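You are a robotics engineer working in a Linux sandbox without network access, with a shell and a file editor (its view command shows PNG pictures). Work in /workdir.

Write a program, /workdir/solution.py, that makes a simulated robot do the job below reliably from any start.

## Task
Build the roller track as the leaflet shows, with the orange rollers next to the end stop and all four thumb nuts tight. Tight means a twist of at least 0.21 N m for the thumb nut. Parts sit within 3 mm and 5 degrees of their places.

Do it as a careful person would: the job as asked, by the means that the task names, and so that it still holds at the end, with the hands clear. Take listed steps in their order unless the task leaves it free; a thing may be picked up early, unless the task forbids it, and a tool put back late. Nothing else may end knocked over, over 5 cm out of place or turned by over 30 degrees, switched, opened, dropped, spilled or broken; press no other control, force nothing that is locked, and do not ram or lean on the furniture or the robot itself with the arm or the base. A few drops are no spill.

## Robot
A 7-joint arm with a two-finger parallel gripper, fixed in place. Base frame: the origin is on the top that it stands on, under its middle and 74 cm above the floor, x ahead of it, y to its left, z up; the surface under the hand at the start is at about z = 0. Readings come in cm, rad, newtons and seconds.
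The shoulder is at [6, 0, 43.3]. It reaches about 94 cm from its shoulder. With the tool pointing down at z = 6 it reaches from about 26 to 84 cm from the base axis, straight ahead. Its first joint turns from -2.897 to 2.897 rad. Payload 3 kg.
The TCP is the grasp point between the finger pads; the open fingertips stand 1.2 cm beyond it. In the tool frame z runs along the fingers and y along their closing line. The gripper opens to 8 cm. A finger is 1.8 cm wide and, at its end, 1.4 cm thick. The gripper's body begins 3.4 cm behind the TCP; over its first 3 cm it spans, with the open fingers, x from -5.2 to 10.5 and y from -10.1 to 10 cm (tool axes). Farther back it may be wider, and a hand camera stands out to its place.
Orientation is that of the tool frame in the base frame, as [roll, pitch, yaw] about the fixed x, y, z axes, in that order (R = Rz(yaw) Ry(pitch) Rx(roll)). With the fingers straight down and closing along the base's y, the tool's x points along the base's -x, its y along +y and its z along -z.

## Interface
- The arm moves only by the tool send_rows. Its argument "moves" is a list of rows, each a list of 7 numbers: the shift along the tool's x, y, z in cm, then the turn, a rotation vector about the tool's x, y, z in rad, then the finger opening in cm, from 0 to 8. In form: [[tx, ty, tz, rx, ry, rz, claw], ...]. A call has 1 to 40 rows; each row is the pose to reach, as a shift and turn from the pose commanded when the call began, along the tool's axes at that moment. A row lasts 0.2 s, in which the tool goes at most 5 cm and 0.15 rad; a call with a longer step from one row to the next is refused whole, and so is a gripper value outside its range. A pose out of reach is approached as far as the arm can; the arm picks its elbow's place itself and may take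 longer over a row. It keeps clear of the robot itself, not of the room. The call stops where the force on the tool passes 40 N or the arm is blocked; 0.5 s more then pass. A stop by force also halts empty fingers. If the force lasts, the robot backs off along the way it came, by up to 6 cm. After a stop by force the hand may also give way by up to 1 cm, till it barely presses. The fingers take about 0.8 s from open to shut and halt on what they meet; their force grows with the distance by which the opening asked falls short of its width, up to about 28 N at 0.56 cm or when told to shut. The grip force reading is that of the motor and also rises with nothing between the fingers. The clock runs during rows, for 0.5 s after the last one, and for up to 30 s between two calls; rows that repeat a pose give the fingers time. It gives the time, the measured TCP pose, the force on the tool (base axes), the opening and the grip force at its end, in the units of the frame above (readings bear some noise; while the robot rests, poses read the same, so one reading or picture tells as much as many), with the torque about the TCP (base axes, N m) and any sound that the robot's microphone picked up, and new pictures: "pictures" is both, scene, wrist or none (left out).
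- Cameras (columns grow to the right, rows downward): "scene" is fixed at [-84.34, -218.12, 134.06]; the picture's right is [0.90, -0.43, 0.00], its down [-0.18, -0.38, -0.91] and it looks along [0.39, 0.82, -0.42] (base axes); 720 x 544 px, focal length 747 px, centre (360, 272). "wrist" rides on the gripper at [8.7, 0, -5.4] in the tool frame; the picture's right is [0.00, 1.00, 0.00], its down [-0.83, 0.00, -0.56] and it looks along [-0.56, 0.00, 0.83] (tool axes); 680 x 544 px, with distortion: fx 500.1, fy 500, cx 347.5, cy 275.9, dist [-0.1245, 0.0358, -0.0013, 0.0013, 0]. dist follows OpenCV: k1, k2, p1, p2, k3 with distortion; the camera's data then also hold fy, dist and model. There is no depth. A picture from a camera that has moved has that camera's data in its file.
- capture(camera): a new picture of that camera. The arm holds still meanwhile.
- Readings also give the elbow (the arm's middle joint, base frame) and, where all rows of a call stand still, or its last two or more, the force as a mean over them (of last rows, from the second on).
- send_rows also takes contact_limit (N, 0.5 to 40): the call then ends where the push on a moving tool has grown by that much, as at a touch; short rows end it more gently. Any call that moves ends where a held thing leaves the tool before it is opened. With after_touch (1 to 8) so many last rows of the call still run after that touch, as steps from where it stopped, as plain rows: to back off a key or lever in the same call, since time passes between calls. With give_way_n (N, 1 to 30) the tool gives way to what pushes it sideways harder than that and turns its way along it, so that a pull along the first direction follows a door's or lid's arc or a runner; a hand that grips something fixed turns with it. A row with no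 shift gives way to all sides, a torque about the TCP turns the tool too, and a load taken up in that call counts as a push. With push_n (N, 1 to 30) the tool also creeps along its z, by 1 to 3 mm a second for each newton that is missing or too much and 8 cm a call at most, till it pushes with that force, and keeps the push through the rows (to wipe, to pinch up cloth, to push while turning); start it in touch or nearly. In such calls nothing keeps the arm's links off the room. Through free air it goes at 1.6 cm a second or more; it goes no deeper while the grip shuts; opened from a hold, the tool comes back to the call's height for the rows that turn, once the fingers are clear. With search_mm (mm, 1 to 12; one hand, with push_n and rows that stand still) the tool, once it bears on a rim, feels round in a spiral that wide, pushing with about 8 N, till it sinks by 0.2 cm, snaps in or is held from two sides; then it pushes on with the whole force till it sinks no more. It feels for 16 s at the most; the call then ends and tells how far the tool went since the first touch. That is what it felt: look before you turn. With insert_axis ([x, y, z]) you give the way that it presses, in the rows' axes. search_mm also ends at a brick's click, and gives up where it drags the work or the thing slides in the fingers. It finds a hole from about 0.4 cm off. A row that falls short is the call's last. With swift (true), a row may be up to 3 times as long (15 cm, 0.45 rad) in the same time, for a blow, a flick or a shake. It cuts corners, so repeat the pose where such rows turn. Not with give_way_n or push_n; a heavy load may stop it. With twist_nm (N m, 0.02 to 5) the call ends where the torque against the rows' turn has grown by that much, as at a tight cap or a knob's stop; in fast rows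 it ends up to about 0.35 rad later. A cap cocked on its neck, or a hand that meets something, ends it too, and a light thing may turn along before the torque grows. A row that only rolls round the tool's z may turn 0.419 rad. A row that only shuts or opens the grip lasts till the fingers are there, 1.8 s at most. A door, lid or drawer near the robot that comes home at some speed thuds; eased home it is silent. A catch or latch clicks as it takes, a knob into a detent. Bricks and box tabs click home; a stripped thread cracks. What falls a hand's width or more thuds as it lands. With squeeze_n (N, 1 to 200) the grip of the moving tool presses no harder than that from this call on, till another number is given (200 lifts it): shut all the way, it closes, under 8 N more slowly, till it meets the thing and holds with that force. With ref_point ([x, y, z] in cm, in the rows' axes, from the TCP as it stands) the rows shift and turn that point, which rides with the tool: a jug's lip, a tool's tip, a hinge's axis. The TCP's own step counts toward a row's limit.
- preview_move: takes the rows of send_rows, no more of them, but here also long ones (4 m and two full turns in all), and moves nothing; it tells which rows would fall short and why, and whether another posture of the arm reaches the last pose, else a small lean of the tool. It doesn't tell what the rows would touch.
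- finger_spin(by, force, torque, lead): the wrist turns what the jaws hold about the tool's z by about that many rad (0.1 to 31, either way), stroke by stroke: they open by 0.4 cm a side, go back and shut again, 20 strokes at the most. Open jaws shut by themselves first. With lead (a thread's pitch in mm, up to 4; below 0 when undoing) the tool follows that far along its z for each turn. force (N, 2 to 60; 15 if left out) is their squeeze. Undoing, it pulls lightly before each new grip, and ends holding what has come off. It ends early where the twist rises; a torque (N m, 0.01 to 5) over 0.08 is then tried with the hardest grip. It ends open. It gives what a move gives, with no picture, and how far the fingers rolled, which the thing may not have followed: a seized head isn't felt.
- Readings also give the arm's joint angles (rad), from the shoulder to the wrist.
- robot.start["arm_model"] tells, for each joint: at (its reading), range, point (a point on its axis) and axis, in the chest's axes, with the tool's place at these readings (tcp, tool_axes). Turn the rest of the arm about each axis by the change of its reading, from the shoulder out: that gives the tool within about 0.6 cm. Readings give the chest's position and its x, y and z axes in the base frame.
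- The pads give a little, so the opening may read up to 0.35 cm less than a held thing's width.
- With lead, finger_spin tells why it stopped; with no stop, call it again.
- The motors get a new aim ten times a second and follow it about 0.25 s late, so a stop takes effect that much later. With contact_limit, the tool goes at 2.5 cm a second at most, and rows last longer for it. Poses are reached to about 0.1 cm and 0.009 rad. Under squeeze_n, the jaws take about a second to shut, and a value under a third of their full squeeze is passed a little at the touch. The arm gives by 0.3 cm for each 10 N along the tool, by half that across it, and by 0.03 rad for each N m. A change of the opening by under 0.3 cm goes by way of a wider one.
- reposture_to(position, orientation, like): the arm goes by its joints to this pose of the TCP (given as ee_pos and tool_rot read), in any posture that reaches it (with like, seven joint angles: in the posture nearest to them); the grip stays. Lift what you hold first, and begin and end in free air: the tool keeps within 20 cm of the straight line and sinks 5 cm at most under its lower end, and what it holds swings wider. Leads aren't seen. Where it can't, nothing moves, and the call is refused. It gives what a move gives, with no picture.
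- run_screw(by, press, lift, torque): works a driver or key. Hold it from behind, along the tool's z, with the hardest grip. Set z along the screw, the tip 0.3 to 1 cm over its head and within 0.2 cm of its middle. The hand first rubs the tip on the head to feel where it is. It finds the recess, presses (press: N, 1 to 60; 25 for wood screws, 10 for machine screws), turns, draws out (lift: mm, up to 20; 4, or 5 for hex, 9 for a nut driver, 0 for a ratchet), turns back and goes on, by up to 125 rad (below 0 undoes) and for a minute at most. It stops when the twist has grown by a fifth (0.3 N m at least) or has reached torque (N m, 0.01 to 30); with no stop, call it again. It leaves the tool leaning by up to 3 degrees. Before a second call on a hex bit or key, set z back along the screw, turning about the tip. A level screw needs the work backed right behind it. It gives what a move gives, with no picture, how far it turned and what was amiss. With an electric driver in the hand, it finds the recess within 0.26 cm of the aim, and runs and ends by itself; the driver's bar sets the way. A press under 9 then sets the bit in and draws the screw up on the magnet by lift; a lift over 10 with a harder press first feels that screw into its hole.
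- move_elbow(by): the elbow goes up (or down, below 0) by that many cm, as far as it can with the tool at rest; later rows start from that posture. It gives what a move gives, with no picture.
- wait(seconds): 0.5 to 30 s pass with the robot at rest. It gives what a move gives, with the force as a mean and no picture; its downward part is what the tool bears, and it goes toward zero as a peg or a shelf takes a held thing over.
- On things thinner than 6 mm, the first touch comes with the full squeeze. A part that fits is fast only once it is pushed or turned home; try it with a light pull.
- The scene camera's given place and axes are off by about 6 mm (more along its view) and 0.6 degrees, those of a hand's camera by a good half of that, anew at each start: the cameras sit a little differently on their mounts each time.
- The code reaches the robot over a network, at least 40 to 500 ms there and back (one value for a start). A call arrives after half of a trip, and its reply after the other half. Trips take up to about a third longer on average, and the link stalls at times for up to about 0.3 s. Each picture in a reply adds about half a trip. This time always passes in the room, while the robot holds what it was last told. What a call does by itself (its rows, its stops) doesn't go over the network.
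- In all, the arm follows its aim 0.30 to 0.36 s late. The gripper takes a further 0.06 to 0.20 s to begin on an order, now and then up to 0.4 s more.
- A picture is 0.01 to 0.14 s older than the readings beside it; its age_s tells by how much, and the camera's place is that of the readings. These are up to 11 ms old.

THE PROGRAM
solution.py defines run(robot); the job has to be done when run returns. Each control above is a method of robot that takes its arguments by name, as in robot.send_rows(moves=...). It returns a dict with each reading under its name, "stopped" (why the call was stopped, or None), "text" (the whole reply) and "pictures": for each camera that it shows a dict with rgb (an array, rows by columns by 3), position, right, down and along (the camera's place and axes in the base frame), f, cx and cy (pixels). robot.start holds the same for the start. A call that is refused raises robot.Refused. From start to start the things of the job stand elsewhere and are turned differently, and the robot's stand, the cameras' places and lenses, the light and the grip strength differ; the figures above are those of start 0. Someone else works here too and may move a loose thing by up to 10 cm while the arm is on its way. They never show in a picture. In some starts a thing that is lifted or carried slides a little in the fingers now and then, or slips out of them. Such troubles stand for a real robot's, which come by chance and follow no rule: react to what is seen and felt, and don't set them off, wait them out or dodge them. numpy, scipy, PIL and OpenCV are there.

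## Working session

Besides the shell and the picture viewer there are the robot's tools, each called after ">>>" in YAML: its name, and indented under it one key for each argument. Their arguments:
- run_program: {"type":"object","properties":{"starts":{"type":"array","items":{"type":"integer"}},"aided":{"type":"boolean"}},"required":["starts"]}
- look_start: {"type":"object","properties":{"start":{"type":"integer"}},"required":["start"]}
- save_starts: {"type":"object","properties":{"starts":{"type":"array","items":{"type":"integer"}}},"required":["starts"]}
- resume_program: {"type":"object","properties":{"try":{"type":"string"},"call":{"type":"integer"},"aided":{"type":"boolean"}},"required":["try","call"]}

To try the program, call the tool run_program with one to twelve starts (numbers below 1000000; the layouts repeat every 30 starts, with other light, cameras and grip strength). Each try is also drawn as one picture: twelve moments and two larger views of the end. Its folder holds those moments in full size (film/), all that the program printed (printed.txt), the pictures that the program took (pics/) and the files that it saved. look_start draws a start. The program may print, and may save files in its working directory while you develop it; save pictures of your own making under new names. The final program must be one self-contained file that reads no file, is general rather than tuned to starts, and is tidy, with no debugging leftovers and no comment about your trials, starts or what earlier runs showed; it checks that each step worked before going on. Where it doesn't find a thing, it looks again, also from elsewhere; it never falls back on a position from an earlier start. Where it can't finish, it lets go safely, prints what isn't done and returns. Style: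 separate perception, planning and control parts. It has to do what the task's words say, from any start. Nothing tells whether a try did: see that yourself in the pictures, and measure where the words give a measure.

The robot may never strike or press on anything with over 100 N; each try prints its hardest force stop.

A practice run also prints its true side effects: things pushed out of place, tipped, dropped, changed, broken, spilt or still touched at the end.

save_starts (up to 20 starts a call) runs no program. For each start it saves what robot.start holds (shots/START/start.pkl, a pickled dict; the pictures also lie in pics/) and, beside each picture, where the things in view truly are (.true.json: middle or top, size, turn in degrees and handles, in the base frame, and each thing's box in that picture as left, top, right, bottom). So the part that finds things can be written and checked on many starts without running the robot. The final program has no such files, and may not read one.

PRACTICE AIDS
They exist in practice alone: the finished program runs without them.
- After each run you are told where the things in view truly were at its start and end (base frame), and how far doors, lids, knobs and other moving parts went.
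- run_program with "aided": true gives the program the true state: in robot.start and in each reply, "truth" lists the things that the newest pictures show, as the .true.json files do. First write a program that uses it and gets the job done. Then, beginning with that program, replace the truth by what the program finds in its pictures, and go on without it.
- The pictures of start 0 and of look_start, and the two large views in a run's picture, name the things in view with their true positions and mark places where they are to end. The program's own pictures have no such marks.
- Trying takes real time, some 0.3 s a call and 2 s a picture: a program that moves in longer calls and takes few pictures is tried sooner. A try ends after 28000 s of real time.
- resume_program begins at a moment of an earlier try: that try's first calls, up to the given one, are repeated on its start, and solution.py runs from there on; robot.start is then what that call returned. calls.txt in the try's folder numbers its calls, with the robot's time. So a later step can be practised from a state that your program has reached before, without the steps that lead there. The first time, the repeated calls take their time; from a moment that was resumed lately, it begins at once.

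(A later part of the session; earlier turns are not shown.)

>>> run_program:
  starts: [243,273,240,241,242,245,246,247,250,252,254,256]
  aided: true

```text
start 243: the program ran to its end; ended at 2107 s after 975 calls; force stops 0; side effects: none; picture: runs/028_start243/film.png
truly, at the start (base frame, cm): steel roller middle [40.5, 34.7, 2.4], turned -90.0 degrees; steel roller middle [40.5, 25.9, 2.4], turned -90.0 degrees; steel roller middle [40.5, 21.4, 2.4], turned -90.0 degrees; steel roller middle [40.5, 17.1, 2.4], turned -90.0 degrees; steel roller middle [40.5, -39.3, 2.4], turned -90.0 degrees; steel roller middle [40.5, -48.1, 2.4], turned -90.0 degrees; steel roller middle [40.5, -52.5, 2.4], turned -90.0 degrees; brake roller middle [40.5, 30.2, 2.4], turned -90.0 degrees; brake roller middle [40.5, -43.8, 2.4], turned -90.0 degrees; red end stop middle [25.5, -44.6, 4.4], turned 0.0 degrees; yellow guide bar middle [17.2, -16.0, 0.9], turned -82.0 degrees; yellow guide bar middle [28.0, -8.7, 0.9], turned 89.0 degrees; thumb nut middle [20.6, 34.2, 0.8], turned 102.0 degrees; thumb nut middle [20.1, 16.9, 0.8], turned 79.0 degrees; thumb nut middle [17.2, 11.3, 0.8], turned 65.0 degrees; thumb nut middle [28.0, 15.8, 0.8], turned 81.0 degrees
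truly, at the end (base frame, cm): steel roller middle [39.9, 7.9, 4.2], turned -90.0 degrees; steel roller middle [39.9, -19.7, 4.2], turned 90.0 degrees; steel roller middle [40.0, -5.9, 4.2], turned -90.0 degrees; steel roller middle [39.9, -15.1, 4.2], turned -90.0 degrees; steel roller middle [40.0, 3.3, 4.2], turned -90.0 degrees; steel roller middle [40.0, -10.6, 4.2], turned -90.0 degrees; steel roller middle [39.9, -1.3, 4.2], turned -90.0 degrees; brake roller middle [40.0, -29.0, 4.2], turned -90.0 degrees; brake roller middle [40.0, -24.3, 4.2], turned -90.0 degrees; red end stop middle [40.1, -32.3, 5.8], turned 90.0 degrees; yellow guide bar middle [48.8, -10.6, 5.9], turned -90.0 degrees; yellow guide bar middle [31.2, -10.7, 5.9], turned 90.0 degrees; thumb nut middle [48.7, 5.5, 7.6], turned 74.0 degrees; thumb nut middle [31.3, 5.5, 7.6], turned 54.0 degrees; thumb nut middle [42.9, 17.8, 1.9], turned 135.0 degrees; thumb nut middle [48.7, -26.7, 7.6], turned 32.0 degrees
Stopped, as the thumb nut on the right near stud could not be fitted. Not done: thumb nut on the right near stud.
built 15, t 2107, real 2764, cpu 811

start 273: the program ran to its end; ended at 2480 s after 1180 calls; force stops 0; side effects: none; picture: runs/028_start273/film.png
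truly, at the start (base frame, cm): steel roller middle [40.5, 34.7, 2.4], turned -90.0 degrees; steel roller middle [40.5, 25.9, 2.4], turned -90.0 degrees; steel roller middle [40.5, 21.3, 2.4], turned -90.0 degrees; steel roller middle [40.5, 17.1, 2.4], turned -90.0 degrees; steel roller middle [40.5, -39.3, 2.4], turned -90.0 degrees; steel roller middle [40.5, -48.1, 2.4], turned -90.0 degrees; steel roller middle [40.5, -52.5, 2.4], turned -90.0 degrees; brake roller middle [40.5, 30.1, 2.4], turned -90.0 degrees; brake roller middle [40.5, -43.9, 2.4], turned -90.0 degrees; red end stop middle [25.5, -44.6, 4.4], turned 0.0 degrees; yellow guide bar middle [17.2, -16.0, 0.9], turned -82.0 degrees; yellow guide bar middle [28.0, -8.7, 0.9], turned 89.0 degrees; thumb nut middle [20.1, 16.8, 0.8], turned 79.0 degrees; thumb nut middle [28.0, 15.8, 0.8], turned 81.0 degrees; track leaflet middle [60.9, 1.2, 13.3], turned -90.0 degrees
truly, at the end (base frame, cm): steel roller middle [40.0, 7.9, 4.2], turned -90.0 degrees; steel roller middle [40.0, -15.2, 4.2], turned -90.0 degrees; steel roller middle [39.9, -5.9, 4.2], turned -90.0 degrees; steel roller middle [39.9, -10.5, 4.2], turned -90.0 degrees; steel roller middle [40.0, 3.3, 4.2], turned -90.0 degrees; steel roller middle [40.0, -19.8, 4.2], turned -90.0 degrees; steel roller middle [39.9, -1.4, 4.2], turned -90.0 degrees; brake roller middle [40.1, -29.0, 4.2], turned -90.0 degrees; brake roller middle [39.9, -24.3, 4.2], turned 90.0 degrees; red end stop middle [40.1, -32.3, 5.8], turned 90.0 degrees; yellow guide bar middle [48.7, -10.6, 5.9], turned -90.0 degrees; yellow guide bar middle [31.3, -10.6, 5.9], turned 90.0 degrees; thumb nut middle [48.7, 5.5, 7.6], turned 70.0 degrees; thumb nut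 middle [31.3, 5.5, 7.6], turned -52.0 degrees; thumb nut middle [48.7, -26.7, 7.6], turned 39.0 degrees
Stopped, as the thumb nut on the right near stud could not be fitted. Not done: thumb nut on the right near stud.
built 15, t 2480, real 3540, cpu 1234

start 240: the program ran to its end; ended at 2048 s after 1062 calls; force stops 0; side effects: none; picture: runs/028_start240/film.png
truly, at the start (base frame, cm): steel roller middle [40.5, 59.7, 2.4], turned -90.0 degrees; steel roller middle [40.5, 50.9, 2.4], turned -90.0 degrees; steel roller middle [40.5, 46.4, 2.4], turned -90.0 degrees; steel roller middle [40.5, 42.1, 2.4], turned -90.0 degrees; steel roller middle [40.5, -14.3, 2.4], turned -90.0 degrees; steel roller middle [40.5, -23.1, 2.4], turned -90.0 degrees; steel roller middle [40.5, -27.5, 2.4], turned -90.0 degrees; brake roller middle [40.5, 55.2, 2.4], turned -90.0 degrees; brake roller middle [40.5, -18.8, 2.4], turned -90.0 degrees; yellow guide bar middle [19.1, 6.1, 0.9], turned -90.0 degrees; yellow guide bar middle [27.3, 13.9, 0.9], turned -85.0 degrees; thumb nut middle [27.2, 67.9, 0.8], turned -112.0 degrees; thumb nut middle [27.0, 48.0, 0.8], turned 107.0 degrees; thumb nut middle [17.1, 48.5, 0.8], turned 122.0 degrees; thumb nut middle [27.9, 40.5, 0.8], turned 70.0 degrees
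truly, at the end (base frame, cm): steel roller middle [40.0, 32.8, 4.2], turned -90.0 degrees; steel roller middle [40.0, 19.0, 4.2], turned -90.0 degrees; steel roller middle [40.0, 5.2, 4.2], turned -90.0 degrees; steel roller middle [40.0, 9.9, 4.2], turned -90.0 degrees; steel roller middle [40.0, 28.3, 4.2], turned -90.0 degrees; steel roller middle [40.0, 14.4, 4.2], turned -90.0 degrees; steel roller middle [40.0, 23.7, 4.2], turned -90.0 degrees; brake roller middle [40.0, 0.6, 4.2], turned -90.0 degrees; brake roller middle [40.0, -4.0, 4.2], turned -90.0 degrees; red end stop middle [40.0, -7.3, 5.8], turned 90.0 degrees; yellow guide bar middle [48.7, 14.4, 5.9], turned -90.0 degrees; yellow guide bar middle [31.3, 14.4, 5.9], turned -90.0 degrees; thumb nut middle [31.3, -1.7, 7.6], turned -116.0 degrees; thumb nut middle [48.7, 30.5, 7.6], turned 145.0 degrees; thumb nut middle [31.3, 30.5, 7.6], turned 50.0 degrees; track leaflet middle [63.8, 19.6, 13.3], turned -90.0 degrees
built 16, t 2047, real 2410, cpu 161

start 241: the program ran to its end; ended at 1818 s after 1089 calls; force stops 0; side effects: none; picture: runs/028_start241/film.png
truly, at the start (base frame, cm): steel roller middle [40.5, 69.7, 2.4], turned -90.0 degrees; steel roller middle [40.5, 60.9, 2.4], turned -90.0 degrees; steel roller middle [40.5, 56.3, 2.4], turned -90.0 degrees; steel roller middle [40.5, 52.1, 2.4], turned -90.0 degrees; steel roller middle [40.5, -4.3, 2.4], turned -90.0 degrees; steel roller middle [40.5, -13.1, 2.4], turned -90.0 degrees; steel roller middle [40.5, -17.5, 2.4], turned -90.0 degrees; brake roller middle [40.5, 65.1, 2.4], turned -90.0 degrees; brake roller middle [40.5, -8.9, 2.4], turned -90.0 degrees; red end stop middle [25.5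, -9.6, 4.4], turned 0.0 degrees; yellow guide bar middle [16.8, 19.6, 0.9], turned -98.0 degrees; yellow guide bar middle [27.8, 25.6, 0.9], turned -91.0 degrees; thumb nut middle [22.9, 72.8, 0.8], turned -152.0 degrees; thumb nut middle [24.8, 65.9, 0.8], turned 26.0 degrees; thumb nut middle [28.2, 60.4, 0.8], turned 55.0 degrees; thumb nut middle [22.0, 47.6, 0.8], turned -59.0 degrees
truly, at the end (base frame, cm): steel roller middle [39.9, 38.3, 4.2], turned -90.0 degrees; steel roller middle [40.1, 19.8, 4.2], turned -90.0 degrees; steel roller middle [39.9, 29.1, 4.2], turned -90.0 degrees; steel roller middle [40.1, 24.3, 4.2], turned -90.0 degrees; steel roller middle [39.9, 42.7, 4.2], turned -90.0 degrees; steel roller middle [40.0, 15.3, 4.2], turned -90.0 degrees; steel roller middle [40.1, 33.7, 4.2], turned -90.0 degrees; brake roller middle [40.0, 10.7, 4.2], turned -90.0 degrees; brake roller middle [40.0, 6.0, 4.2], turned -90.0 degrees; red end stop middle [39.9, 2.7, 5.8], turned 90.0 degrees; yellow guide bar middle [48.7, 24.3, 5.9], turned -90.0 degrees; yellow guide bar middle [31.2, 24.3, 5.9], turned -90.0 degrees; thumb nut middle [48.7, 8.3, 7.6], turned 172.0 degrees; thumb nut middle [48.7, 40.5, 7.6], turned -17.0 degrees; thumb nut middle [31.3, 8.3, 7.6], turned 18.0 degrees; thumb nut middle [31.3, 40.5, 7.6], turned -97.0 degrees
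built 16, t 1818, real 1993, cpu 113

start 242: the program ran to its end; ended at 2445 s after 1237 calls; force stops 0; side effects: none; picture: runs/028_start242/film.png
truly, at the start (base frame, cm): steel roller middle [40.5, 69.7, 2.4], turned -90.0 degrees; steel roller middle [40.5, 60.9, 2.4], turned -90.0 degrees; steel roller middle [40.5, 56.4, 2.4], turned -90.0 degrees; steel roller middle [40.5, 52.1, 2.4], turned -90.0 degrees; steel roller middle [40.5, -4.3, 2.4], turned -90.0 degrees; steel roller middle [40.5, -13.1, 2.4], turned -90.0 degrees; steel roller middle [40.5, -17.5, 2.4], turned -90.0 degrees; brake roller middle [40.5, 65.2, 2.4], turned -90.0 degrees; brake roller middle [40.5, -8.8, 2.4], turned -90.0 degrees; red end stop middle [25.5, -9.6, 4.4], turned 0.0 degrees; yellow guide bar middle [19.7, 19.7, 0.9], turned -86.0 degrees; yellow guide bar middle [27.7, 21.8, 0.9], turned -92.0 degrees; thumb nut middle [29.6, 75.3, 0.8], turned 91.0 degrees; thumb nut middle [15.7, 55.8, 0.8], turned 95.0 degrees; thumb nut middle [20.6, 54.2, 0.8], turned -5.0 degrees; thumb nut middle [20.5, 47.0, 0.8], turned -34.0 degrees
truly, at the end (base frame, cm): steel roller middle [39.9, 38.2, 4.2], turned -90.0 degrees; steel roller middle [39.9, 24.4, 4.2], turned -90.0 degrees; steel roller middle [40.0, 33.6, 4.2], turned -90.0 degrees; steel roller middle [39.9, 29.1, 4.2], turned -90.0 degrees; steel roller middle [40.0, 42.9, 4.2], turned -90.0 degrees; steel roller middle [40.0, 19.8, 4.2], turned -90.0 degrees; steel roller middle [40.0, 15.3, 4.2], turned 90.0 degrees; brake roller middle [40.0, 10.6, 4.2], turned -90.0 degrees; yellow guide bar middle [31.2, 24.4, 5.9], turned -90.0 degrees; thumb nut middle [26.1, 50.4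, 1.3], turned 92.0 degrees; thumb nut middle [31.3, 40.5, 7.6], turned -27.0 degrees
Stopped, as the thumb nut on the right near stud could not be fitted. Not done: thumb nut on the right near stud.
built 15, t 2444, real 2621, cpu 311

start 245: the program ran to its end; ended at 993 s after 532 calls; force stops 0; side effects: none; picture: runs/028_start245/film.png
truly, at the start (base frame, cm): steel roller middle [40.5, 59.7, 2.4], turned -90.0 degrees; steel roller middle [40.5, 50.9, 2.4], turned -90.0 degrees; steel roller middle [40.5, 46.4, 2.4], turned -90.0 degrees; steel roller middle [40.5, 42.1, 2.4], turned -90.0 degrees; steel roller middle [40.5, -14.3, 2.4], turned -90.0 degrees; steel roller middle [40.5, -23.1, 2.4], turned -90.0 degrees; steel roller middle [40.5, -27.5, 2.4], turned -90.0 degrees; brake roller middle [40.5, 55.2, 2.4], turned -90.0 degrees; brake roller middle [40.5, -18.8, 2.4], turned -90.0 degrees; red end stop middle [25.5, -19.6, 4.4], turned 0.0 degrees; yellow guide bar middle [17.6, 24.2, 0.9], turned -85.0 degrees; yellow guide bar middle [25.3, 13.9, 0.9], turned -87.0 degrees; thumb nut middle [19.3, 57.2, 0.8], turned -76.0 degrees; thumb nut middle [26.9, 53.9, 0.8], turned 90.0 degrees; thumb nut middle [25.5, 37.2, 0.8], turned -155.0 degrees; track leaflet middle [61.7, 16.5, 13.3], turned -89.0 degrees
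truly, at the end (base frame, cm): steel roller middle [40.0, 28.3, 4.2], turned -90.0 degrees; steel roller middle [39.9, 19.1, 4.2], turned -90.0 degrees; steel roller middle [40.0, 14.5, 4.2], turned -90.0 degrees; steel roller middle [40.1, 9.9, 4.2], turned -90.0 degrees; steel roller middle [39.9, 32.8, 4.2], turned -90.0 degrees; steel roller middle [39.9, 5.2, 4.2], turned -90.0 degrees; steel roller middle [39.9, 23.6, 4.2], turned -90.0 degrees; brake roller middle [39.9, 0.7, 4.2], turned -90.0 degrees; brake roller middle [40.0, -4.0, 4.2], turned -90.0 degrees; red end stop middle [40.0, -7.3, 5.8], turned 90.0 degrees; yellow guide bar middle [48.6, 14.4, 5.9], turned -90.0 degrees; yellow guide bar middle [23.7, 14.1, 1.1], turned -86.0 degrees; thumb nut middle [19.3, 57.2, 0.8], turned -76.0 degrees; thumb nut middle [26.9, 53.9, 0.8], turned 90.0 degrees; thumb nut middle [25.5, 37.2, 0.8], turned -155.0 degrees
Stopped, as no guide bar is to be seen. Not done: guide bar on the near rail, thumb nut on the left far stud, thumb nut 
built 11, t 993, real 1154, cpu 187

start 246: the program ran to its end; ended at 2384 s after 1405 calls; force stops 1, the hardest at 42 N; side effects: none; picture: runs/028_start246/film.png
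truly, at the start (base frame, cm): steel roller middle [40.5, 49.7, 2.4], turned -90.0 degrees; steel roller middle [40.5, 40.9, 2.4], turned -90.0 degrees; steel roller middle [40.5, 36.3, 2.4], turned -90.0 degrees; steel roller middle [40.5, 32.1, 2.4], turned -90.0 degrees; steel roller middle [40.5, -24.3, 2.4], turned -90.0 degrees; steel roller middle [40.5, -33.1, 2.4], turned -90.0 degrees; steel roller middle [40.5, -37.5, 2.4], turned -90.0 degrees; brake roller middle [40.5, 45.1, 2.4], turned -90.0 degrees; brake roller middle [40.5, -28.9, 2.4], turned -90.0 degrees; red end stop middle [25.5, -29.6, 4.4], turned 0.0 degrees; yellow guide bar middle [16.9, 1.4, 0.9], turned -96.0 degrees; yellow guide bar middle [24.2, 2.1, 0.9], turned -92.0 degrees; thumb nut middle [23.0, 30.8, 0.8], turned 95.0 degrees; thumb nut middle [28.0, 27.0, 0.8], turned -55.0 degrees
truly, at the end (base frame, cm): steel roller middle [39.9, 22.9, 4.2], turned -90.0 degrees; steel roller middle [40.1, 9.1, 4.2], turned -90.0 degrees; steel roller middle [40.0, 4.5, 4.2], turned -90.0 degrees; steel roller middle [39.9, -0.1, 4.2], turned -90.0 degrees; steel roller middle [39.9, 18.3, 4.2], turned -90.0 degrees; steel roller middle [39.9, -4.7, 4.2], turned -90.0 degrees; steel roller middle [40.0, 13.7, 4.2], turned -90.0 degrees; brake roller middle [40.0, -14.0, 4.2], turned -90.0 degrees; brake roller middle [40.1, -9.3, 4.2], turned -90.0 degrees; red end stop middle [40.1, -17.3, 5.8], turned 90.0 degrees; yellow guide bar middle [31.2, 4.4, 5.9], turned -90.0 degrees; yellow guide bar middle [48.6, 4.3, 5.9], turned -90.0 degrees; thumb nut middle [48.7, -11.7, 7.6], turned 42.0 degrees; thumb nut middle [31.3, 20.5, 7.6], turned -144.0 degrees; thumb nut middle [31.3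, -11.7, 7.6], turned -69.0 degrees; track leaflet middle [63.9, -1.5, 13.3], turned -90.0 degrees
built 16, t 2384, real 2756, cpu 260

start 247: the program ran to its end; ended at 2504 s after 1427 calls; force stops 0; side effects: none; picture: runs/028_start247/film.png
truly, at the start (base frame, cm): steel roller middle [40.5, 34.7, 2.4], turned -90.0 degrees; steel roller middle [40.5, 25.9, 2.4], turned -90.0 degrees; steel roller middle [40.5, 21.3, 2.4], turned -90.0 degrees; steel roller middle [40.5, 17.1, 2.4], turned -90.0 degrees; steel roller middle [40.5, -39.3, 2.4], turned -90.0 degrees; steel roller middle [40.5, -48.1, 2.4], turned -90.0 degrees; steel roller middle [40.5, -52.5, 2.4], turned -90.0 degrees; brake roller middle [40.5, 30.1, 2.4], turned -90.0 degrees; brake roller middle [40.5, -43.9, 2.4], turned -90.0 degrees; red end stop middle [25.5, -44.6, 4.4], turned 0.0 degrees; yellow guide bar middle [17.7, -4.6, 0.9], turned -89.0 degrees; yellow guide bar middle [23.8, -14.2, 0.9], turned -87.0 degrees; thumb nut middle [25.1, 26.7, 0.8], turned -176.0 degrees; thumb nut middle [37.3, 9.9, 0.8], turned -173.0 degrees; track leaflet middle [61.4, -8.8, 13.3], turned -92.0 degrees
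truly, at the end (base frame, cm): steel roller middle [40.0, 3.2, 4.2], turned -90.0 degrees; steel roller middle [39.9, -15.1, 4.2], turned -90.0 degrees; steel roller middle [40.0, -10.5, 4.2], turned -90.0 degrees; steel roller middle [40.0, -5.9, 4.2], turned -90.0 degrees; steel roller middle [40.0, 7.9, 4.2], turned 90.0 degrees; steel roller middle [39.9, -19.7, 4.2], turned -90.0 degrees; steel roller middle [40.0, -1.3, 4.2], turned -90.0 degrees; brake roller middle [40.0, -29.0, 4.2], turned -90.0 degrees; brake roller middle [40.1, -24.4, 4.2], turned -90.0 degrees; red end stop middle [40.1, -32.3, 5.8], turned 90.0 degrees; yellow guide bar middle [48.7, -10.6, 5.9], turned -90.0 degrees; yellow guide bar middle [31.2, -10.7, 5.9], turned -90.0 degrees; thumb nut middle [48.7, -26.7, 7.6], turned -28.0 degrees; thumb nut middle [31.3, 5.5, 7.6], turned 95.0 degrees; thumb nut middle [31.3, -26.7, 7.6], turned 11.0 degrees; track leaflet middle [63.9, -8.7, 13.3], turned -90.0 degrees
built 16, t 2504, real 2977, cpu 394

start 250: the program ran to its end; ended at 1844 s after 1078 calls; force stops 0; side effects: none; picture: runs/028_start250/film.png
truly, at the start (base frame, cm): steel roller middle [40.5, 34.7, 2.4], turned -90.0 degrees; steel roller middle [40.5, 25.9, 2.4], turned -90.0 degrees; steel roller middle [40.5, 21.4, 2.4], turned -90.0 degrees; steel roller middle [40.5, 17.1, 2.4], turned -90.0 degrees; steel roller middle [40.5, -39.3, 2.4], turned -90.0 degrees; steel roller middle [40.5, -48.1, 2.4], turned -90.0 degrees; steel roller middle [40.5, -52.5, 2.4], turned -90.0 degrees; brake roller middle [40.5, 30.2, 2.4], turned -90.0 degrees; brake roller middle [40.5, -43.8, 2.4], turned -90.0 degrees; red end stop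 middle [25.5, -44.6, 4.4], turned 0.0 degrees; yellow guide bar middle [18.4, -14.9, 0.9], turned -84.0 degrees; yellow guide bar middle [25.6, -13.3, 0.9], turned -88.0 degrees; thumb nut middle [27.0, 36.8, 0.8], turned 169.0 degrees; thumb nut middle [16.8, 26.8, 0.8], turned 117.0 degrees; thumb nut middle [17.9, 18.8, 0.8], turned 60.0 degrees; thumb nut middle [35.8, 1.0, 0.8], turned -109.0 degrees
truly, at the end (base frame, cm): steel roller middle [40.0, 3.3, 4.2], turned -90.0 degrees; steel roller middle [40.0, -15.1, 4.2], turned -90.0 degrees; steel roller middle [40.0, -5.9, 4.2], turned -90.0 degrees; steel roller middle [40.0, -10.5, 4.2], turned -90.0 degrees; steel roller middle [40.0, 7.9, 4.2], turned -90.0 degrees; steel roller middle [40.0, -19.7, 4.2], turned -90.0 degrees; steel roller middle [40.0, -1.3, 4.2], turned -90.0 degrees; brake roller middle [40.0, -24.3, 4.2], turned -90.0 degrees; brake roller middle [40.0, -29.0, 4.2], turned -90.0 degrees; red end stop middle [40.1, -32.3, 5.8], turned 90.0 degrees; yellow guide bar middle [48.7, -10.6, 5.9], turned -90.0 degrees; yellow guide bar middle [31.3, -10.6, 5.9], turned -90.0 degrees; thumb nut middle [48.7, -26.7, 7.6], turned 116.0 degrees; thumb nut middle [31.3, 5.5, 7.6], turned 80.0 degrees; thumb nut middle [31.3, -26.7, 7.6], turned 30.0 degrees; track leaflet middle [63.8, -12.9, 13.3], turned -90.0 degrees
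built 16, t 1844, real 2285, cpu 199

start 252: the program ran to its end; ended at 1997 s after 1084 calls; force stops 0; side effects: none; picture: runs/028_start252/film.png
truly, at the start (base frame, cm): steel roller middle [70.8, 13.5, 2.4], turned -135.0 degrees; steel roller middle [64.6, 7.3, 2.4], turned -135.0 degrees; steel roller middle [61.4, 4.1, 2.4], turned -135.0 degrees; steel roller middle [58.4, 1.1, 2.4], turned -135.0 degrees; steel roller middle [18.5, -38.8, 2.4], turned -135.0 degrees; steel roller middle [12.3, -45.0, 2.4], turned -135.0 degrees; steel roller middle [9.2, -48.1, 2.4], turned -135.0 degrees; brake roller middle [67.6, 10.3, 2.4], turned -135.0 degrees; brake roller middle [15.3, -42.0, 2.4], turned -135.0 degrees; red end stop middle [4.2, -31.9, 4.4], turned -45.0 degrees; yellow guide bar middle [17.6, -5.8, 0.9], turned -138.0 degrees; yellow guide bar middle [26.1, -5.8, 0.9], turned -134.0 degrees; thumb nut middle [51.6, 31.9, 0.8], turned -46.0 degrees; thumb nut middle [57.1, 16.9, 0.8], turned 26.0 degrees; thumb nut middle [49.4, 11.8, 0.8], turned 16.0 degrees; thumb nut middle [41.5, 2.3, 0.8], turned 20.0 degrees
truly, at the end (base frame, cm): steel roller middle [51.5, -5.1, 4.2], turned -135.0 degrees; steel roller middle [41.7, -14.8, 4.2], turned -135.0 degrees; steel roller middle [38.5, -18.1, 4.2], turned -135.0 degrees; steel roller middle [35.2, -21.4, 4.2], turned -135.0 degrees; steel roller middle [48.2, -8.3, 4.2], turned -135.0 degrees; steel roller middle [32.0, -24.5, 4.2], turned -135.0 degrees; steel roller middle [45.0, -11.5, 4.2], turned -135.0 degrees; brake roller middle [25.5, -31.2, 4.2], turned -135.0 degrees; brake roller middle [28.7, -27.9, 4.2], turned -135.0 degrees; red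 end stop middle [23.1, -33.4, 5.8], turned 45.0 degrees; yellow guide bar middle [32.2, -12.0, 5.9], turned -135.0 degrees; yellow guide bar middle [44.5, -24.3, 5.9], turned -135.0 degrees; thumb nut middle [56.0, -12.9, 7.6], turned -83.0 degrees; thumb nut middle [43.7, -0.6, 7.6], turned -23.0 degrees; thumb nut middle [33.2, -35.6, 7.6], turned -80.0 degrees; thumb nut middle [20.9, -23.3, 7.6], turned -5.0 degrees
built 16, t 1997, real 2111, cpu 100

start 254: the program ran to its end; ended at 2080 s after 1096 calls; force stops 0; side effects: none; picture: runs/028_start254/film.png
truly, at the start (base frame, cm): steel roller middle [77.9, 20.6, 2.4], turned -135.0 degrees; steel roller middle [71.7, 14.4, 2.4], turned -135.0 degrees; steel roller middle [68.5, 11.2, 2.4], turned -135.0 degrees; steel roller middle [65.4, 8.2, 2.4], turned -135.0 degrees; steel roller middle [25.6, -31.7, 2.4], turned -135.0 degrees; steel roller middle [19.3, -37.9, 2.4], turned -135.0 degrees; steel roller middle [16.2, -41.0, 2.4], turned -135.0 degrees; brake roller middle [74.7, 17.4, 2.4], turned -135.0 degrees; brake roller middle [22.4, -34.9, 2.4], turned -135.0 degrees; red end stop middle [11.2, -24.8, 4.4], turned -45.0 degrees; yellow guide bar middle [31.5, 3.5, 0.9], turned -133.0 degrees; yellow guide bar middle [33.2, -3.9, 0.9], turned -140.0 degrees; thumb nut middle [53.0, 30.1, 0.8], turned 4.0 degrees; thumb nut middle [58.9, 20.1, 0.8], turned 135.0 degrees; thumb nut middle [53.8, 13.7, 0.8], turned -49.0 degrees; thumb nut middle [49.7, 22.4, 0.8], turned -90.0 degrees
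truly, at the end (base frame, cm): steel roller middle [58.6, 2.0, 4.2], turned -135.0 degrees; steel roller middle [48.8, -7.8, 4.2], turned -135.0 degrees; steel roller middle [45.5, -11.1, 4.2], turned -135.0 degrees; steel roller middle [42.3, -14.2, 4.2], turned -135.0 degrees; steel roller middle [55.4, -1.3, 4.2], turned -135.0 degrees; steel roller middle [39.1, -17.5, 4.2], turned -135.0 degrees; steel roller middle [52.1, -4.5, 4.2], turned -135.0 degrees; brake roller middle [32.5, -24.0, 4.2], turned -135.0 degrees; brake roller middle [35.8, -20.7, 4.2], turned -135.0 degrees; red end stop middle [30.1, -26.3, 5.8], turned -135.0 degrees; yellow guide bar middle [51.7, -17.1, 5.9], turned -135.0 degrees; yellow guide bar middle [39.4, -4.8, 5.9], turned -135.0 degrees; thumb nut middle [50.8, 6.5, 7.6], turned -28.0 degrees; thumb nut middle [28.0, -16.3, 7.6], turned -67.0 degrees; thumb nut middle [63.1, -5.8, 7.6], turned -126.0 degrees; track leaflet middle [63.6, -26.9, 13.3], turned -135.0 degrees
built 16, t 2080, real 2446, cpu 141

start 256: the program ran to its end; ended at 2219 s after 1164 calls; force stops 0; side effects: none; picture: runs/028_start256/film.png
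truly, at the start (base frame, cm): steel roller middle [77.9, 20.6, 2.4], turned -135.0 degrees; steel roller middle [71.7, 14.4, 2.4], turned -135.0 degrees; steel roller middle [68.5, 11.2, 2.4], turned -135.0 degrees; steel roller middle [65.5, 8.2, 2.4], turned -135.0 degrees; steel roller middle [25.6, -31.7, 2.4], turned -135.0 degrees; steel roller middle [19.3, -37.9, 2.4], turned -135.0 degrees; steel roller middle [16.2, -41.0, 2.4], turned -135.0 degrees; brake roller middle [74.7, 17.4, 2.4], turned -135.0 degrees; brake roller middle [22.4, -34.9, 2.4], turned -135.0 degrees; red end stop middle [11.2, -24.8, 4.4], turned -45.0 degrees; yellow guide bar middle [29.1, 6.7, 0.9], turned -123.0 degrees; yellow guide bar middle [38.6, -0.4, 0.9], turned -132.0 degrees; thumb nut middle [80.0, 26.5, 0.8], turned 102.0 degrees; thumb nut middle [59.6, 31.9, 0.8], turned 18.0 degrees; thumb nut middle [59.1, 22.5, 0.8], turned -138.0 degrees; thumb nut middle [48.9, 20.4, 0.8], turned 55.0 degrees
truly, at the end (base frame, cm): steel roller middle [58.6, 2.0, 4.2], turned -135.0 degrees; steel roller middle [39.0, -17.5, 4.2], turned -135.0 degrees; steel roller middle [48.8, -7.7, 4.2], turned -135.0 degrees; steel roller middle [42.3, -14.2, 4.2], turned 45.0 degrees; steel roller middle [55.3, -1.2, 4.2], turned -135.0 degrees; steel roller middle [45.6, -11.0, 4.2], turned -135.0 degrees; steel roller middle [52.1, -4.5, 4.2], turned -135.0 degrees; brake roller middle [35.8, -20.9, 4.2], turned -135.0 degrees; brake roller middle [32.6, -24.1, 4.2], turned -135.0 degrees; red end stop middle [30.2, -26.4, 5.8], turned 45.0 degrees; yellow guide bar middle [51.8, -17.2, 5.9], turned -135.0 degrees; yellow guide bar middle [39.4, -4.8, 5.9], turned -135.0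 degrees; thumb nut middle [28.0, -16.3, 7.6], turned 67.0 degrees; thumb nut middle [40.3, -28.6, 7.6], turned -35.0 degrees; thumb nut middle [63.1, -5.8, 7.6], turned -176.0 degrees; thumb nut middle [50.8, 6.5, 7.6], turned -46.0 degrees
built 16, t 2218, real 2465, cpu 163
```

```bash
cd /workdir; grep -h "NUT TEST" runs/028*/trace.txt | sed 's/.*NUT TEST thumb nut on the//' | cut -c1-200; for f in runs/028*/trace.txt; do echo $f $(grep -c DROP $f); done | tr '\n' ' '
```

```text
 left far stud 7:0 3:0 6:0 0:0 8:0 -12:0 -11:-1 10:0 29:0 20:1 38:2 34:3 12:4 22:6 11:7
 right far stud 11:0 29:0 8:1 20:1 22:1 15:1 17:1 6:1 12:1 15:1 9:1 -1:1 -3:1 -3:1 -4:1 -9:1 -4:1 -3:1 -9:1 26:1 29:1 33:2 23:3 50:4
 left near stud 17:0 31:0 17:0 12:1 32:1 30:2 26:2 29:3 29:3 29:3 16:4 11:4 20:4 22:4 8:4 22:5 21:5 12:5 19:5 15:5 5:5 11:5 1:5 7:5
 right near stud 0:0 2:-1 10:-1 -13:-1 -8:-1 -5:-1 21:-1 12:0 26:1 30:2 19:3 33:4 17:5 33:6 36:7
 left far stud 18:0 18:0 30:1 33:1 19:1 38:2 17:2 29:3 31:3 27:3 35:4 34:4 8:4 8:4 29:4 19:5 23:5 9:5 14:5 7:5 18:5 8:5 20:5 12:5
 right far stud -12:0 -4:0 0:0 -1:0 -7:0 -9:0 -6:-1 10:-1 11:0 17:0 35:1 40:2 41:3 31:3 38:4 33:4 30:5 33:5 26:6 26:6 28:7
 left near stud 19:0 24:1 30:2 26:3 39:4 36:5 31:6 47:7
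 right near stud 7:0 25:0 27:0 24:1 13:1 22:1 27:2 20:2 17:2 11:2 26:2 17:2 13:3 7:3 1:3 16:3 -5:3 10:3 8:3 7:3 1:3 -9:3 -14:3 -15:2
 left far stud 10:0 21:1 32:1 45:3 10:4 42:4 36:5 30:5 35:6 33:6 21:6 29:7
 right far stud -7:0 7:0 9:0 9:0 9:0 -3:0 -5:0 -14:0 -8:0 1:0 -15:0 -8:0 -1:0 11:0 26:0 31:1 39:2 23:3 28:4 20:4 29:5 29:5 23:5 21:6
 left near stud 0:0 7:0 26:0 11:1 17:2 28:3 34:5 37:6 28:7
 right near stud 22:0 20:0 16:1 29:1 14:2 15:2 30:3 31:3 4:3 23:4 24:4 11:4 12:4 8:4 8:5 5:5 11:5 18:5 7:5 8:5 -6:5 3:5 13:5 3:5
 left far stud -3:0 -10:0 -9:0 4:0 12:0 33:1 20:1 38:2 35:3 18:4 41:6 9:7
 right far stud 10:0 30:0 17:0 34:1 17:1 17:1 11:1 17:2 5:2 11:2 12:2 6:2 12:2 14:2 13:2 -18:2 5:2 8:2 -2:2 -11:2 -7:2 1:2 8:2 22:2
 left near stud 16:0 16:1 30:2 20:3 33:5 26:6 35:7
 right near stud 16:0 37:1 42:1 28:2 30:3 25:3 28:3 34:4 30:4 25:5 29:5 29:5 24:5 20:6 18:6 16:6 18:6 15:6 16:7
 left far stud 6:0 6:0 5:0 1:0 5:0 6:0 3:0 11:0 4:0 -7:0 -2:0 7:0 8:1 17:1 35:2 29:2 -4:4 46:5 26:5 24:6 19:6 22:7
 right far stud 8:0 6:0 -5:0 0:0 10:0 3:0 5:0 4:0 3:0 -12:0 -1:0 17:0 25:0 34:1 27:2 16:3 17:4 25:5 19:5 25:6 22:6 28:7
 left near stud 2:0 2:0 8:0 5:0 -8:0 -7:0 -8:0 -3:0 20:0 11:0 7:1 40:2 26:3 28:4 21:4 45:5 22:5 32:6 31:6 32:7
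 right near stud 7:0 10:1 20:1 16:1 16:1 10:1 10:1 5:1 6:2 4:2 0:2 5:2 6:2 -4:2 -2:2 6:2 3:2 -9:2 -15:2 -5:2 13:2 18:2 24:3 25:4
 left far stud -13:0 8:0 5:0 0:0 0:0 4:0 -13:0 -14:0 -10:0 22:0 15:0 33:1 27:2 42:3 18:4 44:5 17:6 13:7
 right far stud 9:0 21:0 17:0 10:0 14:0 8:0 2:0 -4:1 9:1 3:1 2:0 6:0 -5:0 -6:0 2:0 11:0 25:1 33:2 31:3 27:4 20:5 19:6 25:7
 left near stud -3:0 10:0 0:0 4:0 8:0 -5:0 -2:0 -3:0 -1:0 -1:0 -8:-1 17:0 24:0 31:1 27:3 30:4 27:5 21:6 28:7
 right near stud -5:0 9:0 7:0 9:0 8:0 4:0 9:0 -8:0 4:0 1:0 -7:0 -17:0 -7:0 19:0 14:0 22:0 9:1 47:2 36:3 31:3 21:4 34:4 46:5 28:5
 left far stud 9:0 8:0 -9:-1 -5:-1 7:-1 -7:-1 -5:-1 13:-1 22:-1 19:0 36:1 18:2 20:3 22:4 31:5 36:6 45:6 36:7
 right far stud 9:0 25:1 20:1 24:1 11:1 6:1 16:1 16:1 9:2 7:2 12:2 3:2 4:2 -3:2 9:2 2:2 -7:2 -3:1 -3:1 3:1 33:2 39:2 34:3 24:4
 left near stud 16:0 12:0 12:0 15:0 22:1 1:1 10:1 8:1 10:1 4:1 4:1 4:1 -13:0 7:0 22:0 19:1 32:2 32:3 22:4 38:5 33:6 37:7
 right near stud -10:0 16:1 28:1 7:1 5:1 15:1 10:1 4:1 11:1 12:1 -6:1 9:1 -1:1 -2:1 -1:1 -1:1 -9:1 15:1 8:1 5:2 -8:3 41:4 31:5 50:6
 left far stud 1:0 0:0 12:0 7:0 7:0 11:0 3:0 -1:0 5:0 -5:-1 -7:-1 13:-1 5:0 16:1 34:2 47:3 25:4 3:5 47:6 39:7
 right far stud 0:0 10:0 14:0 15:1 19:1 10:1 6:1 7:1 11:1 2:1 5:1 10:1 -8:1 -6:1 -1:1 4:1 20:1 30:2 38:3 27:3 42:4 45:5 36:7
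 left near stud 16:0 33:2 31:3 19:4 29:5 22:5 29:6 42:6 32:7
 right near stud 1:0 26:0 28:0 23:0 14:1 31:1 22:1 14:1 10:1 16:1 16:1 4:1 9:1 10:1 2:1 -9:1 -2:1 3:1 -10:1 -7:1 5:1 22:1 40:1 30:2
runs/028_start240/trace.txt 5 runs/028_start241/trace.txt 4 runs/028_start242/trace.txt 8 runs/028_start243/trace.txt 5 runs/028_start245/trace.txt 4 runs/028_start246/trace.txt 4 runs/028_start247/trace.txt 9 runs/028_start250/trace.txt 3 runs/028_start252/trace.txt 2 runs/028_start254/trace.txt 5 runs/028_start256/trace.txt 9 runs/028_start273/trace.txt 6 
```

```bash
cd /workdir; ls; ls src dev; wc -l src/*.py; ls runs 2>/dev/null | tail -5; cat dev/tr.sh; cat dev/mk.sh
```

```text
dev
pics
runs
shots
solution.py
src
start0
trace.txt
dev:
cam.py
data.py
drop.py
drop2.py
drops.py
ed.py
exp_kin.py
f1.py
f2.py
heldset.py
kin.py
layouts.pkl
layouts.py
lib0.py
lib1.py
lib2.py
meas.py
mk.sh
mont.py
plantest.py
replay.py
slips.py
stuck.py
survey_run.py
tr.sh
tw.py
wrap.py

src:
00_head.py
10_parts.py
20_view.py
25_find.py
28_bench.py
30_kin.py
35_route.py
40_plan.py
50_arm.py
55_scout.py
60_job.py
   169 src/00_head.py
   235 src/10_parts.py
   263 src/20_view.py
   229 src/25_find.py
   121 src/28_bench.py
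    96 src/30_kin.py
   146 src/35_route.py
   357 src/40_plan.py
   188 src/50_arm.py
   162 src/55_scout.py
   333 src/60_job.py
  2299 total
028_start250
028_start252
028_start254
028_start256
028_start273
#!/bin/sh
# tr.sh RUN FROM_PATTERN [N]
f=$(ls -d /workdir/runs/*$1 | tail -1)/trace.txt
sed -n "/$2/,\$p" $f | sed 's/-0\.0\b/0/g; s/\b0\.0\b/0/g; s/, /,/g; s/  */ /g' | cut -c1-${4:-170} | head -${3:-60}
#!/bin/sh
cd /workdir
cat src/*.py > solution.py
[ "$1" = final ] || cat dev/wrap.py $1 >> solution.py
python -c "import ast;ast.parse(open('solution.py').read())" && python -m pyflakes solution.py 2>/dev/null | head
```

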